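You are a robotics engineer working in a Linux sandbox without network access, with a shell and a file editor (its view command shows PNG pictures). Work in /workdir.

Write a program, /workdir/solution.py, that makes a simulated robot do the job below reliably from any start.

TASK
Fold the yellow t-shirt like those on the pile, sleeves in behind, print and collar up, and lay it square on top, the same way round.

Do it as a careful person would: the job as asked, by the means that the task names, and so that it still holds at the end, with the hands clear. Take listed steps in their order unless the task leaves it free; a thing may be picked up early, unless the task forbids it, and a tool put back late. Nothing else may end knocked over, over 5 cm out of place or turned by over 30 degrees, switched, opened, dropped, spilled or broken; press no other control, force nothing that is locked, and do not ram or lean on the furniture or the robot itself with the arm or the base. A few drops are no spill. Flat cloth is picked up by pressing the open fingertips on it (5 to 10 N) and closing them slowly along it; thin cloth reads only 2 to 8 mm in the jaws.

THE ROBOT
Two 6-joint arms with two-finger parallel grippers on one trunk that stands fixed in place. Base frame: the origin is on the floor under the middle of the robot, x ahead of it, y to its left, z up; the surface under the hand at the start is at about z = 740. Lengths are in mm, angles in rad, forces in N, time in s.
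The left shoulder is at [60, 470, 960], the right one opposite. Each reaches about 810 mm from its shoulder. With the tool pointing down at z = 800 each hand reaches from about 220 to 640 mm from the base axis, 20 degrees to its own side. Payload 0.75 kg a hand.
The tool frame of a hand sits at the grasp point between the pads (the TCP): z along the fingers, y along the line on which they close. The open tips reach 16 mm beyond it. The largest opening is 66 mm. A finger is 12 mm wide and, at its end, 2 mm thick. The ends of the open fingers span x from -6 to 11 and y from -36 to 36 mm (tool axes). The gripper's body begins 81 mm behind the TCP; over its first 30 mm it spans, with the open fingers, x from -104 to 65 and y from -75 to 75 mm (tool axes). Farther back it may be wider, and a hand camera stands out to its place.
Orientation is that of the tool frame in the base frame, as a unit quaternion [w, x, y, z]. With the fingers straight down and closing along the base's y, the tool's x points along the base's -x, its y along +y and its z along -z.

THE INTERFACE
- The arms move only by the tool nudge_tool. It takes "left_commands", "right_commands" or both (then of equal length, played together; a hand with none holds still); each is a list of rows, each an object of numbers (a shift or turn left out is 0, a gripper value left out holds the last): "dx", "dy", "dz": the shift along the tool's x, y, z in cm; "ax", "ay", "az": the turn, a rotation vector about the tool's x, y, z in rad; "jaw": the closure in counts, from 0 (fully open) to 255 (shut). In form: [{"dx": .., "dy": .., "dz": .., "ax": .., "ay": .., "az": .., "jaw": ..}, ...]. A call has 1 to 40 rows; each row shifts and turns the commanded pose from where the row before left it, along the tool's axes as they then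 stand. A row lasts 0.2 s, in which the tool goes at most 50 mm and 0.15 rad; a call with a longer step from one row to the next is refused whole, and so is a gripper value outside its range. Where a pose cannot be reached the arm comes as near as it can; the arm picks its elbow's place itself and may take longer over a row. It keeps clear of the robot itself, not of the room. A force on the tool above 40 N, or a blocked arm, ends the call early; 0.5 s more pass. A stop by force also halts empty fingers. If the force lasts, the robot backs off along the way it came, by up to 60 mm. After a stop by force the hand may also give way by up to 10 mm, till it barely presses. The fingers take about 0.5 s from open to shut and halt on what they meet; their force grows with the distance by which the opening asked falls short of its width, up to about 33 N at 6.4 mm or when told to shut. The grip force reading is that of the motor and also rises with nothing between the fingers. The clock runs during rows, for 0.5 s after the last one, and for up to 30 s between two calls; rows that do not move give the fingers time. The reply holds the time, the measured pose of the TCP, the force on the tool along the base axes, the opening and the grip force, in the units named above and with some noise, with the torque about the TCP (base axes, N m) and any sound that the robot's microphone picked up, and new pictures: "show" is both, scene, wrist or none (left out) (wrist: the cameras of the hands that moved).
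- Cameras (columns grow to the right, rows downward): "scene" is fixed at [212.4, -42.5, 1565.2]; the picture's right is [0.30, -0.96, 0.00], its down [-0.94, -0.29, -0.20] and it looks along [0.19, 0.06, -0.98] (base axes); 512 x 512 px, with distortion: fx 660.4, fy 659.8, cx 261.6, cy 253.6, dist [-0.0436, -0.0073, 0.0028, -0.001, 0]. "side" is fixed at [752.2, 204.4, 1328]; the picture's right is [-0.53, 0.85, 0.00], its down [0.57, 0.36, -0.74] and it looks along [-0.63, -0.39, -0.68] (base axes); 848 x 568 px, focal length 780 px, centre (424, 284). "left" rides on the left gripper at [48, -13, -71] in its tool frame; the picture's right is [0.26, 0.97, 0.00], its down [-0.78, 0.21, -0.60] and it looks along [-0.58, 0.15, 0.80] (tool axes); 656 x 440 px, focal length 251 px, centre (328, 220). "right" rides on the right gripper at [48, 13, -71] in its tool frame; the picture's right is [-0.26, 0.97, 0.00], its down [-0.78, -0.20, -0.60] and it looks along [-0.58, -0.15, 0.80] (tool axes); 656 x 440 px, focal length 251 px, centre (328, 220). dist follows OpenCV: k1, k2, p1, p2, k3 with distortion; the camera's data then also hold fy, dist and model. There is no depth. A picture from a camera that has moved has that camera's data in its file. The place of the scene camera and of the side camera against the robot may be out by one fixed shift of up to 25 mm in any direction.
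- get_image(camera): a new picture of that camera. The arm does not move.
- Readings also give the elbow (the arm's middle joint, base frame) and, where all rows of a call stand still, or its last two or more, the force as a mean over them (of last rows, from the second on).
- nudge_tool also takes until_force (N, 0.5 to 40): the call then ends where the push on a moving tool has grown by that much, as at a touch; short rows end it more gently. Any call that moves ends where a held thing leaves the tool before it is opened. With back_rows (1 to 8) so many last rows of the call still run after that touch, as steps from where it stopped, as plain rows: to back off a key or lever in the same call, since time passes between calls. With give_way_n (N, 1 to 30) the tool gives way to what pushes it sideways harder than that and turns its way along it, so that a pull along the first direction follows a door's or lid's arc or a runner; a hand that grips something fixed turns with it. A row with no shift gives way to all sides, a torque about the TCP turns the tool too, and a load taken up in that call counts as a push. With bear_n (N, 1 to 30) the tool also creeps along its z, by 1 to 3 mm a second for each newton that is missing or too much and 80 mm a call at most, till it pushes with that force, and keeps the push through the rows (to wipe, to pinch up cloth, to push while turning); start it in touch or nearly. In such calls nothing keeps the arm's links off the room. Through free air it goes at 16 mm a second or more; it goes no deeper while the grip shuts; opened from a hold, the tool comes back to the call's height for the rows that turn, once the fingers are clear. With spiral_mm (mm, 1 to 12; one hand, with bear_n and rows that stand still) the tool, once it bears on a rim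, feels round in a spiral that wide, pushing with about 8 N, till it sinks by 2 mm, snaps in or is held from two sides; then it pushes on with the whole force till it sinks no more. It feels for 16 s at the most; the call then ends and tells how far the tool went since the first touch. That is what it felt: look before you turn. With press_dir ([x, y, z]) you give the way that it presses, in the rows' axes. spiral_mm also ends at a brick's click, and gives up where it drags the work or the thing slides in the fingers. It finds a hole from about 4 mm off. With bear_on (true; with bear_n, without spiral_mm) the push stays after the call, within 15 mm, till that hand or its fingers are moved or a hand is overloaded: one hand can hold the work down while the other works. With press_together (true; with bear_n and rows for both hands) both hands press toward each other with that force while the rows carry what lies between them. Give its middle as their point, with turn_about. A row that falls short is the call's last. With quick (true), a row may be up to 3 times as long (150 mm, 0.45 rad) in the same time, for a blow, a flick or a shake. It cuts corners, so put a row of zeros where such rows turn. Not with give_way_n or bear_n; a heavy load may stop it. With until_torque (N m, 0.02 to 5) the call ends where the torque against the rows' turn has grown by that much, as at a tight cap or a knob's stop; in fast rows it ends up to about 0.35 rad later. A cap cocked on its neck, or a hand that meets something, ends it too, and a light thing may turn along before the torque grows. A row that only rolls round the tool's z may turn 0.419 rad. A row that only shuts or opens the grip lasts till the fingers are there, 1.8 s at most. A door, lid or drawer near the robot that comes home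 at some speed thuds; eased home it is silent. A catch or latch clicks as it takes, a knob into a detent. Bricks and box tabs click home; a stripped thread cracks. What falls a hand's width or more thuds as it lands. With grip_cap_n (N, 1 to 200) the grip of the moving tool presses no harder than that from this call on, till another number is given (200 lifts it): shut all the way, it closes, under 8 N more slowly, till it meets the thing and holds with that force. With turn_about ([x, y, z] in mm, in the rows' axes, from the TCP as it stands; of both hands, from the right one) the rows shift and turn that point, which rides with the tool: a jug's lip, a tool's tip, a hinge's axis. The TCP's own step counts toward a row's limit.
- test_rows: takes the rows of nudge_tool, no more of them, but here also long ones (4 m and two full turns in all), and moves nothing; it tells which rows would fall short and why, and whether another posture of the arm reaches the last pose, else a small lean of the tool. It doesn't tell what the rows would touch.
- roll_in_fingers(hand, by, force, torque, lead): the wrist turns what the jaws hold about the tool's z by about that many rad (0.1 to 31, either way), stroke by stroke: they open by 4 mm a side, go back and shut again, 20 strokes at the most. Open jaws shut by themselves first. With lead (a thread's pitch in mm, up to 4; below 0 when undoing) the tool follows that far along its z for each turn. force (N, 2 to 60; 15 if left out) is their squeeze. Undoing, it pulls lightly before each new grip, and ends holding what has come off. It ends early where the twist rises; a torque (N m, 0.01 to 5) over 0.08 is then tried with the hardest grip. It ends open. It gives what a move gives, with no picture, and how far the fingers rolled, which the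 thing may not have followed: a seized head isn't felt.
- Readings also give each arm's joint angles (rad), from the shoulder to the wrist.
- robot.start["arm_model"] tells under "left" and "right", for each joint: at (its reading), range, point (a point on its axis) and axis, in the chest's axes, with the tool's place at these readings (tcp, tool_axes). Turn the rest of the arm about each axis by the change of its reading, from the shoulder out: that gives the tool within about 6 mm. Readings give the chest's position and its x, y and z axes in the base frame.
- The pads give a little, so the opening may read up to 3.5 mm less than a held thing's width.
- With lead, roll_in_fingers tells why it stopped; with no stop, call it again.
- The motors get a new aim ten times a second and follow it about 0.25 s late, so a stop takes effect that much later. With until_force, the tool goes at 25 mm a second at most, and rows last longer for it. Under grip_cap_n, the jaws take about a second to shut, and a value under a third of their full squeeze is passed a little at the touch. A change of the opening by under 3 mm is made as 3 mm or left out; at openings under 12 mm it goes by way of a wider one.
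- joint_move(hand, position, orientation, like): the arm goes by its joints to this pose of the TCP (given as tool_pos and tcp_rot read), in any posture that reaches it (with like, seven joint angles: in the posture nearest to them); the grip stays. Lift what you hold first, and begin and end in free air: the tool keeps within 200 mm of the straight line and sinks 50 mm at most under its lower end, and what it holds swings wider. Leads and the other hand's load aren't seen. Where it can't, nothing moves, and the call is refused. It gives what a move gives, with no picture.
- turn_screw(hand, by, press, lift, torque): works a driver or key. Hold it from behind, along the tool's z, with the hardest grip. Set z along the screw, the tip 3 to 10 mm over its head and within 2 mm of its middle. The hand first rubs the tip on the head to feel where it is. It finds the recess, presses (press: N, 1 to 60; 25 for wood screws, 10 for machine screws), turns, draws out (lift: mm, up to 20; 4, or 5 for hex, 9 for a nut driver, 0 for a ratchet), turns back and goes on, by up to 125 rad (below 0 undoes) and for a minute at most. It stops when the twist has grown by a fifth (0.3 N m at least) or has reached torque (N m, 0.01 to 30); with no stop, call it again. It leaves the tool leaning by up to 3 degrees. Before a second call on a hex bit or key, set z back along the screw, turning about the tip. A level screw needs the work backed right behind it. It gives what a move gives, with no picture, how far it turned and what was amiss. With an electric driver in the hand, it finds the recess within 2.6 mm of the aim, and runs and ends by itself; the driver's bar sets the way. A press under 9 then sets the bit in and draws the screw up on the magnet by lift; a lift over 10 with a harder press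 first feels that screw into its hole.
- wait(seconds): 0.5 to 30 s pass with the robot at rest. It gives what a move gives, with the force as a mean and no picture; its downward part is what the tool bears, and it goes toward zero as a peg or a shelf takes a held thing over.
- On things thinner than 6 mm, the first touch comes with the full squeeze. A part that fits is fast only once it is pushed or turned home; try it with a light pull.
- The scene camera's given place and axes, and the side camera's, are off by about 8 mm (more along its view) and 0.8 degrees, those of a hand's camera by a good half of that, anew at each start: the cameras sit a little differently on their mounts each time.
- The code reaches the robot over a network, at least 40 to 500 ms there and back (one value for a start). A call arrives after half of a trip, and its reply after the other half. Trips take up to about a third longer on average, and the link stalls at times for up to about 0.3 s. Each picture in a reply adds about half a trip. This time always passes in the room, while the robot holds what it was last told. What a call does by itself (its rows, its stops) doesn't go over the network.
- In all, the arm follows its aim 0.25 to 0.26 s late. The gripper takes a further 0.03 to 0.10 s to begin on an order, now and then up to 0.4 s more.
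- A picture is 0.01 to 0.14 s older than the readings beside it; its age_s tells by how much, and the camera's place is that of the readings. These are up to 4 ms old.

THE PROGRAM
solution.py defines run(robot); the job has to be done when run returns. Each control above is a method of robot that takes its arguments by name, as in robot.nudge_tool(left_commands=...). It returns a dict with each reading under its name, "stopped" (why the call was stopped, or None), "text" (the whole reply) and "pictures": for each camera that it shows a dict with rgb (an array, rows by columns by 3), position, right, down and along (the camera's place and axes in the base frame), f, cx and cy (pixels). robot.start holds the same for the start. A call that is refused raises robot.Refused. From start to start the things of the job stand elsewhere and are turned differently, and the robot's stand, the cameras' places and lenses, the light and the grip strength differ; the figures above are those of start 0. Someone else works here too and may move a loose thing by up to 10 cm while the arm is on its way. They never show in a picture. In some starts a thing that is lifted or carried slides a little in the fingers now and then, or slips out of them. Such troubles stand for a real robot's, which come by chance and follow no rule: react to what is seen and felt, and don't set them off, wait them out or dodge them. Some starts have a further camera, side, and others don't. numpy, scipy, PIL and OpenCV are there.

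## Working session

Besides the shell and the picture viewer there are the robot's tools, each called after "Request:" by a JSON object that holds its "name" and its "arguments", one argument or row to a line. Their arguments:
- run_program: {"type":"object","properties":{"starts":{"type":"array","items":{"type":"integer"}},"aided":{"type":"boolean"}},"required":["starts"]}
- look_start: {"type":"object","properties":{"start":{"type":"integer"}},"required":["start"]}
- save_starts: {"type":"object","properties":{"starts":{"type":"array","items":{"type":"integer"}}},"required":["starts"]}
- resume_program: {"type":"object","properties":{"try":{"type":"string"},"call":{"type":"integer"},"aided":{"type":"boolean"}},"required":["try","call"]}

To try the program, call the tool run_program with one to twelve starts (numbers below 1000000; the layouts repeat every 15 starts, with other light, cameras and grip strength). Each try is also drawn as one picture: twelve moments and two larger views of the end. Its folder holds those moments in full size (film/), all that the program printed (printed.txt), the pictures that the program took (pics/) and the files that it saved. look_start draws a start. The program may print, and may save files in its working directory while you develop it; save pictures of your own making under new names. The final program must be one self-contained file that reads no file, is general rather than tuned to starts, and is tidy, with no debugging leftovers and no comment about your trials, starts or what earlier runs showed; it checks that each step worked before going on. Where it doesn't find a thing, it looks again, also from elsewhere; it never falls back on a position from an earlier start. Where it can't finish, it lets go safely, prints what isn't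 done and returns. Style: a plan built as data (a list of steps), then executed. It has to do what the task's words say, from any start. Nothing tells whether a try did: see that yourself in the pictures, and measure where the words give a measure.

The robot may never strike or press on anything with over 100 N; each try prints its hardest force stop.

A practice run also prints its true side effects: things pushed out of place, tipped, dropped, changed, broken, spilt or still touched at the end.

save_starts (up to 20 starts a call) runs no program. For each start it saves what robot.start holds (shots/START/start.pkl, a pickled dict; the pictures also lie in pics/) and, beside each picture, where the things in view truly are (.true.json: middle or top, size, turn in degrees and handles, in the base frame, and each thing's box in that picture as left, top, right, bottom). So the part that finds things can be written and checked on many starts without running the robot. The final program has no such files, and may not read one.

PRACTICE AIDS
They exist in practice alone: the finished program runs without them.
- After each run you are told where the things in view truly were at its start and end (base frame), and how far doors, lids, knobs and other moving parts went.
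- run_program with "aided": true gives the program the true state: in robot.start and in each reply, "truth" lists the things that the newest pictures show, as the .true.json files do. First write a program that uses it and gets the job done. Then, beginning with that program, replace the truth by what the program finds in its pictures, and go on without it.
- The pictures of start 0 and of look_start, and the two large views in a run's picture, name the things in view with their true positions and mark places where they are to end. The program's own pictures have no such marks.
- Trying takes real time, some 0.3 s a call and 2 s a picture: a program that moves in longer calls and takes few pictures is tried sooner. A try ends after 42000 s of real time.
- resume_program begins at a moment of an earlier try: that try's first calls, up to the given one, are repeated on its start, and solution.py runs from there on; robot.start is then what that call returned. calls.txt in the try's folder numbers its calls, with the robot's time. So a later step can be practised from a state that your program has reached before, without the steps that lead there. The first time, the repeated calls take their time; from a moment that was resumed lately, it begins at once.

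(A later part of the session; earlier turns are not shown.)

```bash
cd /workdir; ls; wc -l src/*; cat mk.sh; cat src/d_job.py
```

```text
dev
mk.sh
pics
runs
shots
solution.py
src
src_v1
start0
tmp
  248 src/a_geometry.py
  250 src/b_vision.py
  282 src/c_body.py
  444 src/d_job.py
 1224 total
#!/bin/sh
cd /workdir
if [ $# -eq 0 ]; then cat src/a_geometry.py src/b_vision.py src/c_body.py src/d_job.py > solution.py
else cat src/a_geometry.py src/b_vision.py src/c_body.py src/d_job.py dev/harness.py dev/over.py "$@" > solution.py; fi
# ---------------------------------------------------------------- folding

FOLD_LINE = 92.0  # the sides are folded in this far from the shirt's middle line
NEAR, FAR = 1, -1  # the shirt's sides, while it lies with its collar to the robot's left
ONE_SIDE_IN = np.minimum(SHIRT, (np.inf, FOLD_LINE + 6))
# What each hand folds of a side: from and to which u, and up to which v it counts as folded in.
PARTS = {"left": (250, 400, FOLD_LINE + 40), "right": (15, 45, FOLD_LINE + 25)}
# How each hand folds its part: how far short of the mirrored place it ends, how high, its twist,
# and how far it goes toward the hem.
Swing = namedtuple("Swing", "short rise twist drift")
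SWINGS = {NEAR: {"left": Swing(63, 6, -65, 0), "right": Swing(13, 6, 0, 10)},
          FAR: {"left": Swing(51, 16, 65, 0), "right": Swing(18, 6, 0, 2)}}
AHEAD = 19.0  # letting go draws the shirt back by about this much, so it is laid down ahead of its place
# Where the laid shirt is held down, and which way it is drawn smooth from there.
TO_FOLD = [(70, 0, 180), (62, 42, 150), (62, -42, -150)]
TO_SIDES = [(145, -18, 90), (145, 18, -90)]
NEAT = 25.0  # by so much the folded shirt's size and edges may differ from the pile's


def arc(start, reach, rise, twist):
    """The path of an edge that is folded over to the place that lies reach from its start."""
    path, span, across = [], np.linalg.norm(reach), heading(reach)
    for share in np.arange(1, 19) / 18:
        cos, sin = np.cos(np.pi * share), np.sin(np.pi * share)
        height = 0.425 * span * (0.6 * sin + 0.4 * (1 - abs(cos))) + share * rise
        tilt = -share * (start[4:] + 30 * unit(across + twist / 2))
        path.append(start + pose(reach * (1 - cos) / 2, height, twist * (1 - cos) / 2, tilt))
    return path + path[-1:]


def hem_course(end):
    """How the hem goes to the collar, as (distance along the strip, height). It first draws the
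    strip nearer, so that the collar is within reach."""
    back = [(0, 20), (0, 45), (-5, 70), (-20, 95), (-40, 118), (-55, 132), (-67, 140)]
    over = [(-45, 150), (-15, 157), (15, 162), (45, 165)]
    down = [(70 + (end - 70) * np.sin(angle), 22 + 143 * np.cos(angle) * (0.75 + 0.25 * np.cos(angle)))
            for angle in np.linspace(0, np.pi / 2, 11)]
    return back + over + down + down[-1:]


def lifting_course(height):
    """How the folded shirt is peeled off the table by its fold: (along it, across, height, turn, dip)."""
    return [(0, 0, 10, 0, 10), (3, 0, 30, 0, 8), (10, -3, 60, 3, 5), (18, -10, 100, 10, 0),
            (22, -25, 140, 22, 0), (22, -55, 180, 35, 0), (20, -100, 225, 48, 0), (15, -170, height, 65, 0)]


def laying_course(hanging, room):
    """How a hanging shirt is laid on the pile, as (distance short of its place, height). Its end
    is drawn in over the pile's edge; a last push from beyond its place spreads the collar."""
    beyond = min(32, room)
    slope = np.linspace((hanging + 19, hanging - 22), (10 - beyond, 20), 13)
    return [(hanging + 25, hanging + 25), (hanging + 25, hanging + 5), *slope, (5 - beyond, 17),
            *np.linspace((-beyond, 15), (0, 14), 4), (0, 14)]


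class Job:
    """What is known of the shirt and the pile, and what the plan's steps do with them."""

    def __init__(self, robot):
        self.body = Body(robot)
        self.frame = None     # where the shirt lies
        self.outline = SHIRT  # its shape
        self.box = None       # its measures, once both sides are in
        self.map = None       # how it looks, as long as nothing has touched it
        self.pile = None      # the pile as it was without the shirt
        self.laid = None      # and with the shirt on it

    # ---- looking

    def middle(self):
        return self.frame.world(middle_of(self.outline))

    def mapped(self, views):
        found = Map(views, self.middle(), 410)
        if self.pile:
            found.known &= found.xy[..., 1] > self.pile.box.middle()[1] + 145
            found.cloth &= found.known
        return found

    def search(self, outline):
        return self.map.search(outline, self.frame.yaw + np.arange(-32, 33, 4))

    def seen_flat(self, outline):
        """Take the shirt's place from the map, if it shows the shirt's unfolded part."""
        unfolded = outline[:, 1].max() - 65
        frame, agreeing = self.map.fit(SHIRT, self.search(outline), MIDDLE, lambda uv: uv[:, 1] < unfolded)
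        if agreeing < 0.6 or self.map.filled(frame.world(outline)) < 0.8:
            return False
        self.frame = frame
        return True

    def seen_folded(self, size):
        """Take the shirt's place and shape from the map, if it shows it folded to about this size."""
        box = self.map.box(size, self.search(size.polygon()))
        if not box or abs(box.length - size.length) > 35 or abs(box.width - size.width) > 35:
            return False
        self.frame, self.outline, self.box = box.frame, box.polygon(), box
        return True

    def seen_as_it_was(self):
        return self.seen_folded(self.box) if self.box else self.seen_flat(self.outline)

    def observe(self, *shapes):
        """Which of the tests for a shape is the first to find the shirt. Looks from more places if need be."""
        views = []
        for places in (LOOK, LOOK_ROUND):
            if self.map is None or views:
                views += self.body.look(self.middle(), places)
                self.map = self.mapped(views)
            for number, seen in enumerate(shapes):
                if seen():
                    return number
        raise Trouble("the shirt is not to be seen lying in a shape that can be worked on")

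    def lying_out(self, frame, side):
        """The outermost point of each hand's part of a side, where that is not folded in."""
        u, v = (frame.local(self.map.edge()) * (1, side)).T
        points = {}
        for hand, (low, high, limit) in PARTS.items():
            out = np.flatnonzero((u > low) & (u < high) & (v > limit) & (v < 320))
            if len(out) > 8:
                k = out[v[out].argmax()]
                points[hand] = frame.world((u[k], side * v[k]))
        return points

    def approach(self, goals, **options):
        """Go above the cloth and make sure that it has not been moved meanwhile. Gives the views."""
        self.body.travel(goals, **options)
        views = {name: self.body.view(name) for name in [*goals, "scene"]}
        before, self.map = self.map, None
        if before and before.differs(views.values()):
            if before.differs(self.body.look(self.middle())):
                raise Trouble("the shirt has been moved")
            self.body.travel(goals, **options)
        return views

    def survey_pile(self, places):
        """The pile, looked for at one place after the other, or None."""
        for place in places:
            views = self.body.look(np.array(place), LOOK_AHEAD, ["right"])
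            patch = Map(views, place, 300, TABLE + 60).print_patch()
            pile = patch and pile_in(views + self.body.look(patch.middle, LOOK_HIGH, ["right"]), patch.middle)
            if pile:
                return pile
        return None

    # ---- handling

    def aimed(self, grip, view, top, at_corner):
        """The grip, put right by how the cloth's edge lies in a close view. Away from a corner the
        view tells nothing about the place along the edge."""
        spot, inward = self.frame.local(grip.edge), unit(grip.inward)
        close, agreeing = Map([view], grip.edge, 170, top, step=1.0).fit(
            self.outline, self.frame, spot, lambda uv: np.linalg.norm(uv - spot, axis=1) < (100 if at_corner else 60))
        if agreeing < 0.75:
            return grip
        if at_corner:
            return grip._replace(edge=close.world(spot), inward=grip.inward + close.yaw - self.frame.yaw)
        return grip._replace(edge=grip.edge + inward * ((close.world(spot) - grip.edge) @ inward))

    def grab(self, grips, top, at_corner=True):
        """Pinch the cloth at the grips; a hand that misses it tries again farther in."""
        body = self.body
        for _ in range(3):
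            views = self.approach({hand: body.grip_pose(hand, grip, 815) for hand, grip in grips.items()}, clear=815)
            body.pinch({hand: self.aimed(grip, views[hand], top, at_corner) for hand, grip in grips.items()}, top)
            grips = {hand: grip._replace(outside=grip.outside - 4)
                     for hand, grip in grips.items() if not body.holds(hand)}
            if not grips:
                return
            body.hold(grips, [30])
            body.shift(grips, z=50)
        raise Trouble("the fingers do not get hold of the cloth")

    # ---- the steps, each followed by its check

    def find_shirt(self):
        """Find the flat shirt, and learn from its outline where the hands and cameras truly are."""
        body = self.body
        for place in [(440, 40), (480, 200), (480, -120)]:
            views = body.look(np.array(place))
            frame = Map(views, place, 460, step=4).search(SHIRT, range(-180, 180, 4))
            views += body.look(frame.world(MIDDLE), LOOK_ROUND)
            frame, agreeing = calibrate(views, body.arms, body.mounts, frame)
            if agreeing > 0.85:
                self.frame = frame
                return

    def shirt_is_found(self):
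        return self.frame is not None

    def make_room(self):
        self.body.travel({"left": REST["left"]})

    def pile_is_found(self):
        known = [self.pile.patch.middle] if self.pile else []
        found = self.survey_pile(known + [(400, -400), (420, -600), (560, -300)])
        self.pile = found or self.pile
        return found is not None

    def goal_of(self, place):
        """The frame that a place stands for, kept clear of the pile."""
        (x, y), yaw = place.middle, place.yaw
        half_span = np.abs(Frame.placing(middle_of(self.outline), (0, 0), yaw).world(self.outline)[:, 1]).max()
        return Frame.placing(middle_of(self.outline), (x, max(y, self.pile.box.middle()[1] + half_span + 187)), yaw)

    def stations(self, goal, pivot, spots):
        """The frames that the shirt is slid through. Pulled along the line through the hands
        before and after a wide turn, the unfolded cloth stays flat."""
        frame = self.frame
        if self.outline is not SHIRT or not 30 < abs(wrap(goal.yaw - frame.yaw)) < 150:
            return [frame, goal]
        line = unit(heading(spots["left"] - spots["right"]))
        legs = np.linalg.solve(np.c_[line @ frame.axes, line @ goal.axes], goal.world(pivot) - frame.world(pivot))
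        turning = goal.world(pivot - np.clip(legs[1], -60, 0) * line)
        return [frame, Frame.placing(pivot, turning, frame.yaw), Frame.placing(pivot, turning, goal.yaw), goal]

    def slide_to(self, place):
        """Press on the shirt with both hands and slide it to the place, unless it is there.
        A hand that would be too near the beam presses farther from it."""
        if self.is_at(place):
            return
        goal, pivot = self.goal_of(place), np.array(place.pivot)
        spots = {hand: np.array(spot, float) for hand, spot in place.spots.items()}
        for _ in range(20):
            paths = self.body.sliding_paths(self.stations(goal, pivot, spots), pivot, spots, place.top)
            cramped = [hand for hand, path in paths.items() if path[0][0] < BEAM_FACE + 27 or path[0][4] < -25]
            if not cramped:
                break
            for hand in cramped:
                spots[hand] += self.frame.axes @ (6, 0)
        self.approach({hand: shifted(path[0], z=45) for hand, path in paths.items()})
        self.body.slide(paths)
        self.frame = goal

    def is_at(self, place):
        self.observe(self.seen_as_it_was)
        goal = self.goal_of(place)
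        off = np.linalg.norm(goal.world(middle_of(self.outline)) - self.middle())
        return off < 30 and abs(wrap(goal.yaw - self.frame.yaw)) < 8

    def fold_side(self, side):
        """The left hand takes the cuff and the right hand the hem's corner, and both fold them in."""
        frame, mirror, across = self.frame, np.array([1, side]), self.frame.yaw - 90 * side
        usual = {"left": Grip(frame.world((0.2 * CUFF_LOW + 0.8 * CUFF_HIGH) * mirror),
                              frame.yaw + side * (heading(CUFF_HIGH - CUFF_LOW) - 90), 10, 28, 5, -90),
                 "right": Grip(frame.world((HEM_CORNER + (19, 0)) * mirror), across, 9, 28, 5, 90)}
        edge, grips, swings = self.map.edge(), {}, {}
        for hand, outermost in self.lying_out(frame, side).items():
            grips[hand], swings[hand] = usual[hand], SWINGS[side][hand]
            if np.linalg.norm(edge - usual[hand].edge, axis=1).min() > 25:
                grips[hand] = usual[hand]._replace(edge=outermost, inward=across)
                swings[hand] = swings[hand]._replace(short=14, twist=0)
        if not grips:
            return
        self.grab(grips, CLOTH)
        paths = {}
        for hand, (short, rise, twist, drift) in swings.items():
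            span = 2 * (side * frame.local(grips[hand].edge)[1] - FOLD_LINE) - short
            reach = span * unit(across) - drift * unit(frame.yaw)
            paths[hand] = self.body.arms[hand].eased_path(arc(self.body.actual(hand), reach, rise, twist))
        self.body.carry(paths, early=11)
        self.body.let_go({hand: np.zeros(2) for hand in paths})

    def side_is_in(self, side):
        if side == NEAR:
            self.observe(lambda: self.seen_flat(ONE_SIDE_IN))
            self.outline = SHIRT if self.lying_out(self.frame, side) else ONE_SIDE_IN
            return self.outline is ONE_SIDE_IN
        return self.observe(self.seen_as_strip, self.seen_as_it_was) == 0

    def seen_as_strip(self):
        frame = self.search(STRIP.polygon())
        return not self.lying_out(frame, FAR) and not self.lying_out(frame, NEAR) and self.seen_folded(STRIP)

    def fold_in_half(self):
        """Both hands take the hem and lay it on the collar."""
        body, strip = self.body, self.box
        u, v = strip.frame.local(self.map.edge()).T
        shoulders = v[(np.abs(u - strip.length + 50) < 25) & (np.abs(v) < strip.width / 2 + 40)]
        collar = strip.frame.world((strip.length - 50, np.percentile(shoulders, [10, 90]).mean()))
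        half = max((strip.width - strip.flare) / 2 - 20, 66)
        grips = {hand: Grip(strip.frame.world((0, side * half)), strip.frame.yaw, 10, 37, 8, -90 * side, lean=24)
                 for hand, side in SIDE.items()}
        self.grab(grips, CLOTH + 1.5)
        starts = {hand: body.actual(hand) for hand in HANDS}
        between = np.mean(list(starts.values()), 0)[:2]
        course, paths = Frame(between, heading(collar - between)), {}
        for hand, start in starts.items():
            taut = (SIDE[hand] * (half + 2) - course.local(start)[1]) * course.axes[1]
            path = [shifted(start, distance * unit(course.yaw), height)
                    + min(k / 3, 1) * pose(taut, 0, 0, -8 * unit(course.yaw))
                    for k, (distance, height) in enumerate(hem_course(strip.length - 200))]
            paths[hand] = body.arms[hand].eased_path(path)
        body.carry({hand: path[:7] for hand, path in paths.items()}, early=3, piece=7)
        body.carry({hand: path[7:] for hand, path in paths.items()})
        body.let_go({hand: 16 * unit(course.yaw) for hand in HANDS})

    def is_in_half(self):
        return self.observe(lambda: self.seen_folded(PACKET), self.seen_as_it_was) == 0

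    def pile_below(self, hover):
        """The pile, shifted if its print, seen past the hanging shirt, is not where it was."""
        box, top, patch = self.pile
        for offset in [(0, -35), (60, -35), (0, 40)]:
            self.body.carry({"right": [self.body.arms["right"].eased(shifted(hover, offset, 10))] * 2}, step=18)
            seen = Map([self.body.view("right")], patch.middle, 170, top).print_patch()
            if seen and seen.area > 0.75 * patch.area:
                shift = seen.middle - patch.middle
                if np.linalg.norm(shift) > 25:
                    return Pile(box._replace(frame=Frame(box.frame.origin + shift, box.frame.yaw)), top, seen)
                break
        return self.pile

    def lay_on_pile(self):
        """The right hand lifts the shirt by its fold, turns it round and lays it down print up."""
        body, arm = self.body, self.body.arms["right"]
        self.observe(self.seen_as_it_was)
        self.make_room()
        packet = self.box
        fold = Grip(packet.frame.origin, packet.frame.yaw, 6, OPEN, 10, -90, scoop=24)
        self.grab({"right": fold}, CLOTH + 6.5, at_corner=False)
        start = body.actual("right")
        bite = packet.frame.local(start)[0]
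        hanging, held = packet.length - bite, Frame(start, packet.frame.yaw)
        yaw = start[3] + 180 + wrap(self.pile.box.frame.yaw - packet.frame.yaw)

        def eased(hand_pose):
            return arm.eased(hand_pose, (hand_pose[3] + 90, hand_pose[3] - 90))

        def laying_path():
            box, top, _ = self.pile
            place = (box.length - packet.length) / 2 + bite + AHEAD
            room = np.linalg.norm(box.frame.world((place, 0)) - arm.shoulder[:2]) - NEAREST
            return [eased(pose(box.frame.world((place + distance - min(room, 0), 0)), top + 4 + height, yaw))
                    for distance, height in laying_course(hanging, max(room, 0))], max(room, 0)

        lift = [eased(pose(held.world((u, v)), start[2] + height, start[3] + turned, dip * unit(held.yaw + turned)))
                for u, v, height, turned, dip in lifting_course(self.pile.top + hanging + 29 - start[2])]
        body.carry({"right": lift[:4]}, step=18)
        body.carry({"right": lift[4:]}, step=20)
        hover = laying_path()[0][0]
        body.carry({"right": [pose((430, min(hover[1], -260)), hover[2], (lift[-1][3] + yaw) / 2)]}, step=18)
        self.pile = self.pile_below(hover)
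        path, room = laying_path()
        body.carry({"right": path[:1] * 2}, step=18)
        body.carry({"right": path[1:]}, piece=4, step=25)
        body.let_go({"right": -min(35, room) * unit(self.pile.box.frame.yaw)})

    def is_on_pile(self):
        """Whether the pile has grown by a shirt with its print up."""
        self.laid = self.survey_pile([self.pile.patch.middle])
        if self.laid and self.laid.top > self.pile.top + 9:
            return True
        self.observe(self.seen_as_it_was)
        return False

    def on_pile(self, u, v, height):
        return np.r_[self.pile.box.frame.world((u, v)), self.pile.top + height]

    def print_shown(self):
        return self.laid.patch.area / self.pile.patch.area if self.laid else 0

    def brush(self):
        """Brush back the corners of the fold, in case they stand up or have fallen inward."""
        for side in (1, -1):
            self.body.brush("right", self.on_pile(95, -25 * side, 52), self.on_pile(15, 100 * side, 42))

    def stretch(self, places):
        for u, v, way in places:
            self.body.stretch("right", self.on_pile(u, v, 20), self.pile.box.frame.yaw + way)

    def smooth(self):
        self.brush()
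        self.stretch(TO_FOLD)
        self.stretch(TO_SIDES)

    def is_neat(self):
        """Whether the print shows whole, where that below it is, and the edges lie on those of the pile."""
        self.laid = self.survey_pile([self.pile.patch.middle])
        if self.print_shown() < 0.9:
            return False
        old, new = self.pile, self.laid
        shift = np.abs(old.box.frame.axes @ (new.box.middle() - old.box.middle()))
        growth = np.abs([new.box.length - old.box.length, new.box.width - old.box.width])
        return max(*(shift + growth / 2), np.linalg.norm(new.patch.middle - old.patch.middle)) < NEAT


# ---------------------------------------------------------------- the plan

# Where the shirt's middle is slid to and how it is turned there, the spots on it that the hands
# press on, the point that it turns about, and the height of its top.
Place = namedtuple("Place", "middle yaw spots pivot top")
SIDE_ON = Place((510, 100), 90, {"right": (30, -100), "left": (355, 155)}, (210, -45), CLOTH)
NEARER = Place((326, 150), 90, {"right": (50, 60), "left": (400, 55)}, MIDDLE, CLOTH + 3.5)
HEM_FIRST = Place((508, 9), 1, {"right": (40, -50), "left": (365, 65)}, MIDDLE, CLOTH + 5.5)

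# Where a step's check fails, the plan is taken up again so many steps back.
Step = namedtuple("Step", "what act check args back", defaults=((), 0))
PLAN = [
    Step("find the shirt", Job.find_shirt, Job.shirt_is_found),
    Step("find the pile", Job.make_room, Job.pile_is_found),
    Step("turn the shirt side-on", Job.slide_to, Job.is_at, (SIDE_ON,)),
    Step("fold the near side and sleeve in", Job.fold_side, Job.side_is_in, (NEAR,), back=1),
    Step("draw the shirt nearer", Job.slide_to, Job.is_at, (NEARER,)),
    Step("fold the far side and sleeve in", Job.fold_side, Job.side_is_in, (FAR,), back=1),
    Step("turn the hem to the robot", Job.slide_to, Job.is_at, (HEM_FIRST,)),
    Step("fold the hem up to the collar", Job.fold_in_half, Job.is_in_half, back=1),
    Step("look at the pile again", Job.make_room, Job.pile_is_found),
    Step("lay the shirt on the pile", Job.lay_on_pile, Job.is_on_pile, back=1),
    Step("smooth it out", Job.smooth, Job.is_neat),
]
GOES = 4  # how often a step's check may fail


def attempt(job, step):
    """One go at a step. Its check looks at what has come of it, even if it broke off."""
    try:
        step.act(job, *step.args)
    except Trouble as trouble:
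        print(f"Broke off the step '{step.what}': {trouble}.")
        job.map = None
        job.body.free()
    return step.check(job, *step.args)


def run(robot):
    job, index, failures = Job(robot), 0, Counter()
    try:
        while index < len(PLAN):
            if attempt(job, PLAN[index]):
                index += 1
                continue
            failures[index] += 1
            if failures[index] == GOES:
                raise Trouble(f"{GOES} goes did not do it")
            index -= PLAN[index].back
    except Trouble as trouble:
        print(f"Gave up: {trouble}. Not done: " + "; ".join(step.what for step in PLAN[index:]) + ".")
    try:
        job.body.free()
        job.body.travel(REST)
    except Trouble as trouble:
        print(f"The hands are not back at rest: {trouble}.")
```

```bash
cd /workdir; cat src/c_body.py
```

```text
# ---------------------------------------------------------------- moving

# Places from which the left hand's camera looks at something: (x and y from it, z, yaw, tilt).
# Those of the right hand are their mirror images.
LOOK = [(-60, 250, 1040, -90, tilt) for tilt in (0, 17, 34)]
LOOK_ROUND = [(50, 170, 960, -150, 10), (-40, 130, 890, -160, 0), (-30, 130, 930, -60, 12),
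              (-50, 130, 900, 40, 8), (-130, 140, 1000, 0, 6), (-130, 140, 1000, 0, 28)]
LOOK_AHEAD = [(-100, 0, 1060, 0, tilt) for tilt in (0, 17, 34)]
LOOK_HIGH = [(0, -120, 1060, 90, 5), (0, -120, 1060, 90, 22), (110, 0, 1020, -150, 10), (50, 60, 1040, -60, 4)]

REST = {hand: pose((330, 330 * SIDE[hand]), 1020, -45 * SIDE[hand]) for hand in HANDS}

# A pinch at an edge: the place on the edge, the way inward, how far outside it the outer finger
# stands, the opening, the dip of the outer finger, about the hand's yaw, its lean toward its
# shoulder, and how far it goes inward as it closes.
Grip = namedtuple("Grip", "edge inward outside opening dip facing lean scoop", defaults=(0, 0))

PRESSED = 7.0  # how far the aim lies under the surface while a hand bears on it


class Stopped(Trouble):
    """The robot ended a move early."""


class Body:
    """Both arms and the cameras, worked in true poses."""

    def __init__(self, robot):
        self.robot = robot
        self.arms = {hand: Arm(hand, robot.start) for hand in HANDS}
        self.mounts = {name: np.zeros(6) for name in robot.start["pictures"]}

    def actual(self, hand):
        return self.arms[hand].actual()

    def aim(self, hand):
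        return self.arms[hand].aim()

    def holds(self, hand):
        """Whether there is cloth between the shut fingers."""
        return self.arms[hand].opening > 1.0

    def rows(self, hand, path, openings):
        """The rows that take a hand's aim along the path, and the joints at their end."""
        arm = self.arms[hand]
        rows, joints = [], arm.command
        for hand_pose, opening in zip(path, openings):
            tcp, tool = arm.forward(joints)[:2]
            joints = arm.joints_for(hand_pose, joints)
            next_tcp, next_tool = arm.forward(joints)[:2]
            step = np.r_[tool.T @ (next_tcp - tcp) / 10, Rotation.from_matrix(tool.T @ next_tool).as_rotvec()]
            rows.append(dict(zip(("dx", "dy", "dz", "ax", "ay", "az"), step.round(6).tolist())))
            if opening is not None:
                rows[-1]["jaw"] = int(round(255 * (1 - min(opening / OPEN, 1))))
        return rows, joints

    def play(self, paths, openings=None, **options):
        """One row for each pose of the hands' paths, which are equally long."""
        count = len(next(iter(paths.values())))
        openings = openings if isinstance(openings, list) else [openings] * count
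        for first in range(0, count, 40):
            parts = {hand: self.rows(hand, path[first:first + 40], openings[first:]) for hand, path in paths.items()}
            try:
                reply = self.robot.nudge_tool(**{hand + "_commands": part[0] for hand, part in parts.items()},
                                              **options)
            except self.robot.Refused as refusal:
                raise Trouble(f"a move was refused ({refusal})") from None
            for arm in self.arms.values():
                arm.read(reply)
            for hand, (_, joints) in parts.items():
                arm = self.arms[hand]
                arm.command = arm.joints if reply["stopped"] else joints
                if "bear_n" in options and not reply["stopped"]:
                    arm.sink_aim(arm.actual()[2] - PRESSED)
            if reply["stopped"]:
                raise Stopped(reply["stopped"])

    def move(self, ways, step=42, opening=None, **options):
        """Take the hands' aims together through their lists of poses, at most step a row."""
        paths = {hand: [self.aim(hand)] for hand in ways}
        for leg in zip(*ways.values()):
            spans = [goal - path[-1] for goal, path in zip(leg, paths.values())]
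            rows = max(max(np.linalg.norm(span[:3]) / step, (abs(span[3]) + np.linalg.norm(span[4:])) / 7.5)
                       for span in spans)
            for goal, path in zip(leg, paths.values()):
                path.extend(np.linspace(path[-1], goal, int(rows) + 2)[1:])
        self.play({hand: path[1:] for hand, path in paths.items()}, opening, **options)

    def follow(self, ways, piece=6, step=42, **options):
        """Like move, but piece by piece, each time making up for how far the hands trail."""
        count = len(next(iter(ways.values())))
        cuts = sorted({0, *range(count - 1, 0, -piece), count})
        for first, last in zip(cuts, cuts[1:]):
            pieces = {}
            for hand, way in ways.items():
                lag = np.clip(self.aim(hand) - self.actual(hand), -25, 25)
                pieces[hand] = [shifted(goal, lag[:2], lag[2]) for goal in way[first:last]]
                if "bear_n" in options:
                    for goal in pieces[hand]:
                        goal[2] = self.aim(hand)[2]
            self.move(pieces, step, **options)

    def shift(self, hands, step=20, opening=None, **change):
        self.move({hand: [shifted(self.aim(hand), **change)] for hand in hands}, step, opening)

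    def hold(self, hands, openings, **options):
        """Stand still for as many rows as there are openings."""
        self.play({hand: [self.aim(hand)] * len(openings) for hand in hands}, openings, **options)

    def settle(self, goals, opening=None):
        """Bring the hands truly to their goals. The joints stick, so each comes from the same
        side every time, and what is left over is then made up for."""
        wanted = {hand: self.arms[hand].joints_for(goal, self.arms[hand].joints) for hand, goal in goals.items()}
        commands = dict(wanted)
        for _ in range(4):
            ways = {}
            for hand, command in commands.items():
                arm = self.arms[hand]
                rising = np.sign(arm.joints_for(shifted(goals[hand], z=10), wanted[hand]) - wanted[hand] + 1e-4)
                ways[hand] = [arm.pose_at(command + np.radians(back) * rising) for back in (1.3, 1.3, 0, 0)]
            self.move(ways, opening=opening)
            commands = {hand: command + wanted[hand] - self.arms[hand].joints for hand, command in commands.items()
                        if np.abs(goals[hand] - self.actual(hand)).max() > 1.8}
            if not commands:
                return

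    def travel(self, goals, opening=OPEN, clear=850):
        """Go to the goals through free air, no lower than clear on the way."""
        for _ in range(2):
            ways = {}
            for hand, goal in goals.items():
                arm, here = self.arms[hand], self.aim(hand)
                ways[hand] = [arm.eased(shifted(end, z=max(clear - end[2], 0))) for end in (here, goal)] + [goal] * 2
            self.move(ways, opening=opening)
            astray = [hand for hand in goals if np.linalg.norm((goals[hand] - self.actual(hand))[:3]) > 20]
            if not astray:
                return
            for hand in astray:
                self.arms[hand].command = self.arms[hand].joints
        raise Trouble(f"the {astray[0]} hand does not get to its place")

    def view(self, name):
        picture = self.robot.get_image(camera=name)["pictures"][name]
        return View(name, picture, self.arms, self.mounts[name])

    def look(self, centre, places=LOOK, hands=HANDS):
        """Views of a place from the hands' cameras; with both hands, from the fixed ones too."""
        views = []
        for dx, dy, z, yaw, tilt in places:
            goals = {}
            for hand in hands:
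                arm, side = self.arms[hand], SIDE[hand]
                xy = np.maximum(centre + np.array([dx, side * dy]), (270, -np.inf))
                goals[hand] = arm.eased(pose(xy, z, arm.yaw_near(xy, side * yaw, 360), tilt * unit(side * yaw)))
            self.travel(goals)
            fixed = [name for name in self.mounts if name not in HANDS and hands == HANDS and not views]
            views += [self.view(name) for name in list(hands) + fixed]
        return views

    def press(self, goals, opening, force):
        """From above the goals, which lie on a surface: come down on them and bear on it."""
        if any(np.linalg.norm(goal[4:]) > 38 for goal in goals.values()):
            raise Trouble("a hand has no room to press on the cloth where it lies")
        self.settle({hand: shifted(goal, z=14) for hand, goal in goals.items()}, opening)
        self.shift(goals, z=-11, step=6)
        bearing = set()
        for _ in range(5):
            self.hold(goals, [opening] * 3, bear_n=force)
            bearing |= {hand for hand in goals if self.arms[hand].push > force}
            if len(bearing) == len(goals):
                return
        raise Trouble("the fingers do not come to rest on the cloth")

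    def sliding_paths(self, stations, pivot, spots, top):
        """The paths of hands that stay on their spots of a garment as it goes through the stations."""
        frames = [stations[0]]
        for station in stations[1:]:
            start = frames[-1]
            change = np.r_[station.world(pivot) - start.world(pivot), wrap(station.yaw - start.yaw)]
            rows = int(max(np.linalg.norm(change[:2]) / 18, abs(change[2]) / 4.5)) + 1
            frames += [start.moved(pivot, change * (k + 1) / rows) for k in range(rows)]
        between, halfway, paths = np.mean(list(spots.values()), 0), frames[len(frames) // 2], {}
        for hand, spot in spots.items():
            arm = self.arms[hand]
            yaw = arm.outward(halfway.world(spot)) - (frames[0].yaw + frames[-1].yaw) / 2
            taut = [between + (spot - between) * (1 + 0.005 * min(k, 3)) for k in range(len(frames))]
            paths[hand] = arm.eased_path([pose(f.world(uv), top, yaw + f.yaw) for f, uv in zip(frames, taut)])
        return paths

    def slide(self, paths):
        """From above the paths' starts: press on the cloth and take it along them."""
        self.press({hand: path[0] for hand, path in paths.items()}, 10, 4)
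        self.follow({hand: path[1:] + path[-1:] for hand, path in paths.items()}, piece=5, bear_n=4)
        self.shift(paths, z=55, step=15)

    def grip_pose(self, hand, grip, z):
        arm = self.arms[hand]
        xy = grip.edge + unit(grip.inward) * (grip.opening / 2 - grip.outside)
        yaw = grip.facing + wrap(grip.inward + 90 - grip.facing, 180)
        tilt = grip.dip * unit(grip.inward) + grip.lean * unit(yaw)
        return arm.eased(pose(xy, z, yaw, tilt), (yaw, yaw + 180))

    def pinch(self, grips, top):
        """From above the grips: press the open fingertips on the cloth and close them slowly."""
        opening = max(grip.opening for grip in grips.values())
        self.press({hand: self.grip_pose(hand, grip, top) for hand, grip in grips.items()}, opening, 6)
        for _ in range(3):
            left = max(self.arms[hand].opening for hand in grips)
            openings = list(np.arange(left - 6, 9, -6)) + [0, 0]
            paths = {hand: [shifted(self.aim(hand), unit(grip.inward) * grip.scoop * (left - gap) / opening)
                            for gap in openings] for hand, grip in grips.items()}
            try:
                return self.play(paths, openings, bear_n=6)
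            except Stopped:
                continue
        raise Trouble("the fingers do not close on the cloth")

    def carry(self, paths, early=0, **options):
        """Take what the hands hold along the paths. Where one of two loses it in the early rows,
        the other lays it back as it was; later, it carries on alone."""
        starts = {hand: shifted(self.actual(hand), z=6) for hand in paths}
        done, lead = 0, next(iter(paths))
        for _ in range(3):
            try:
                self.follow({hand: path[done:] for hand, path in paths.items()}, **options)
                if any(map(self.holds, paths)):
                    return
            except Stopped:
                done += int(np.linalg.norm((paths[lead][done:] - self.actual(lead))[:, :3], axis=1).argmin())
            holding = [hand for hand in paths if self.holds(hand)]
            if holding and len(holding) < len(paths) and done < early:
                self.follow({hand: [shifted(row, z=0 if hand in holding else 30)
                                    for row in path[done::-1] + [starts[hand]] * 2] for hand, path in paths.items()})
                self.let_go({hand: np.zeros(2) for hand in holding})
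            if not all(map(self.holds, paths)) and (done < early or not holding):
                raise Trouble("the cloth slipped out of the fingers")
        raise Trouble("the hands keep being stopped")

    def let_go(self, sweeps):
        """Open a little, stroke the held edge flat by each hand's sweep, and draw the fingers out."""
        opening = max(self.arms[hand].opening for hand in sweeps)
        stroke = [(0.15, 0), (0.3, 0), (0.65, 1), (1, 3)] if np.any(list(sweeps.values())) else [(0, 0)] * 2
        paths = {hand: [shifted(self.aim(hand), share * sweep, rise) for share, rise in stroke]
                 for hand, sweep in sweeps.items()}
        self.play(paths, [opening + 9] + [opening + 17] * (len(stroke) - 1))
        away = {hand: 25 * (UP - axes_of(self.aim(hand))[:, 2]) for hand in sweeps}
        self.move({hand: [self.arms[hand].eased(shifted(self.aim(hand), way[:2], way[2]))]
                   for hand, way in away.items()}, step=13)

    def dip(self, hand, goal):
        """Come down gently on the goal, with the fingers a little apart."""
        self.travel({hand: shifted(goal, z=60)}, 20, clear=goal[2] + 60)
        self.follow({hand: [shifted(goal, z=z) for z in (34, 19, 6, 0, 0)]}, piece=3, step=14)

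    def brush(self, hand, start, end):
        """Pass the fingertips from one point to the other, as far as the arm has room."""
        arm = self.arms[hand]
        yaw = arm.yaw_near(start, heading(start - end))
        path = [arm.eased(pose(point, point[2], yaw)) for point in np.linspace(start, end, 9)
                if np.linalg.norm(point[:2] - arm.shoulder[:2]) > NEAREST]
        self.dip(hand, path[0])
        self.follow({hand: path[1:]}, piece=4, step=18)
        self.shift([hand], z=60)

    def stretch(self, hand, point, way):
        """Hold the cloth down at the point with one fingertip, and slide the other away from it
        by opening the jaws. That draws it smooth and does not drag it along."""
        arm, openings = self.arms[hand], [29, 38, 47, 56, OPEN, OPEN]
        self.dip(hand, arm.eased(pose(point[:2] + 10 * unit(way), point[2], arm.yaw_near(point, way + 90), 4 * unit(way))))
        self.play({hand: [shifted(self.aim(hand), (gap - 20) / 2 * unit(way), (gap - 20) / 30) for gap in openings]},
                  openings)
        self.shift([hand], z=60)

    def free(self):
        """Whatever the hands are at: bring held cloth down, let go of it and rise."""
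        for hand, arm in self.arms.items():
            if self.holds(hand) and arm.opening < 15:
                self.shift([hand], z=min(860 - self.aim(hand)[2], 0))
            self.hold([hand], [max(arm.opening, 25)] * 2)
            self.move({hand: [arm.eased(shifted(self.aim(hand), z=max(900 - self.aim(hand)[2], 0)))]}, step=15)
```

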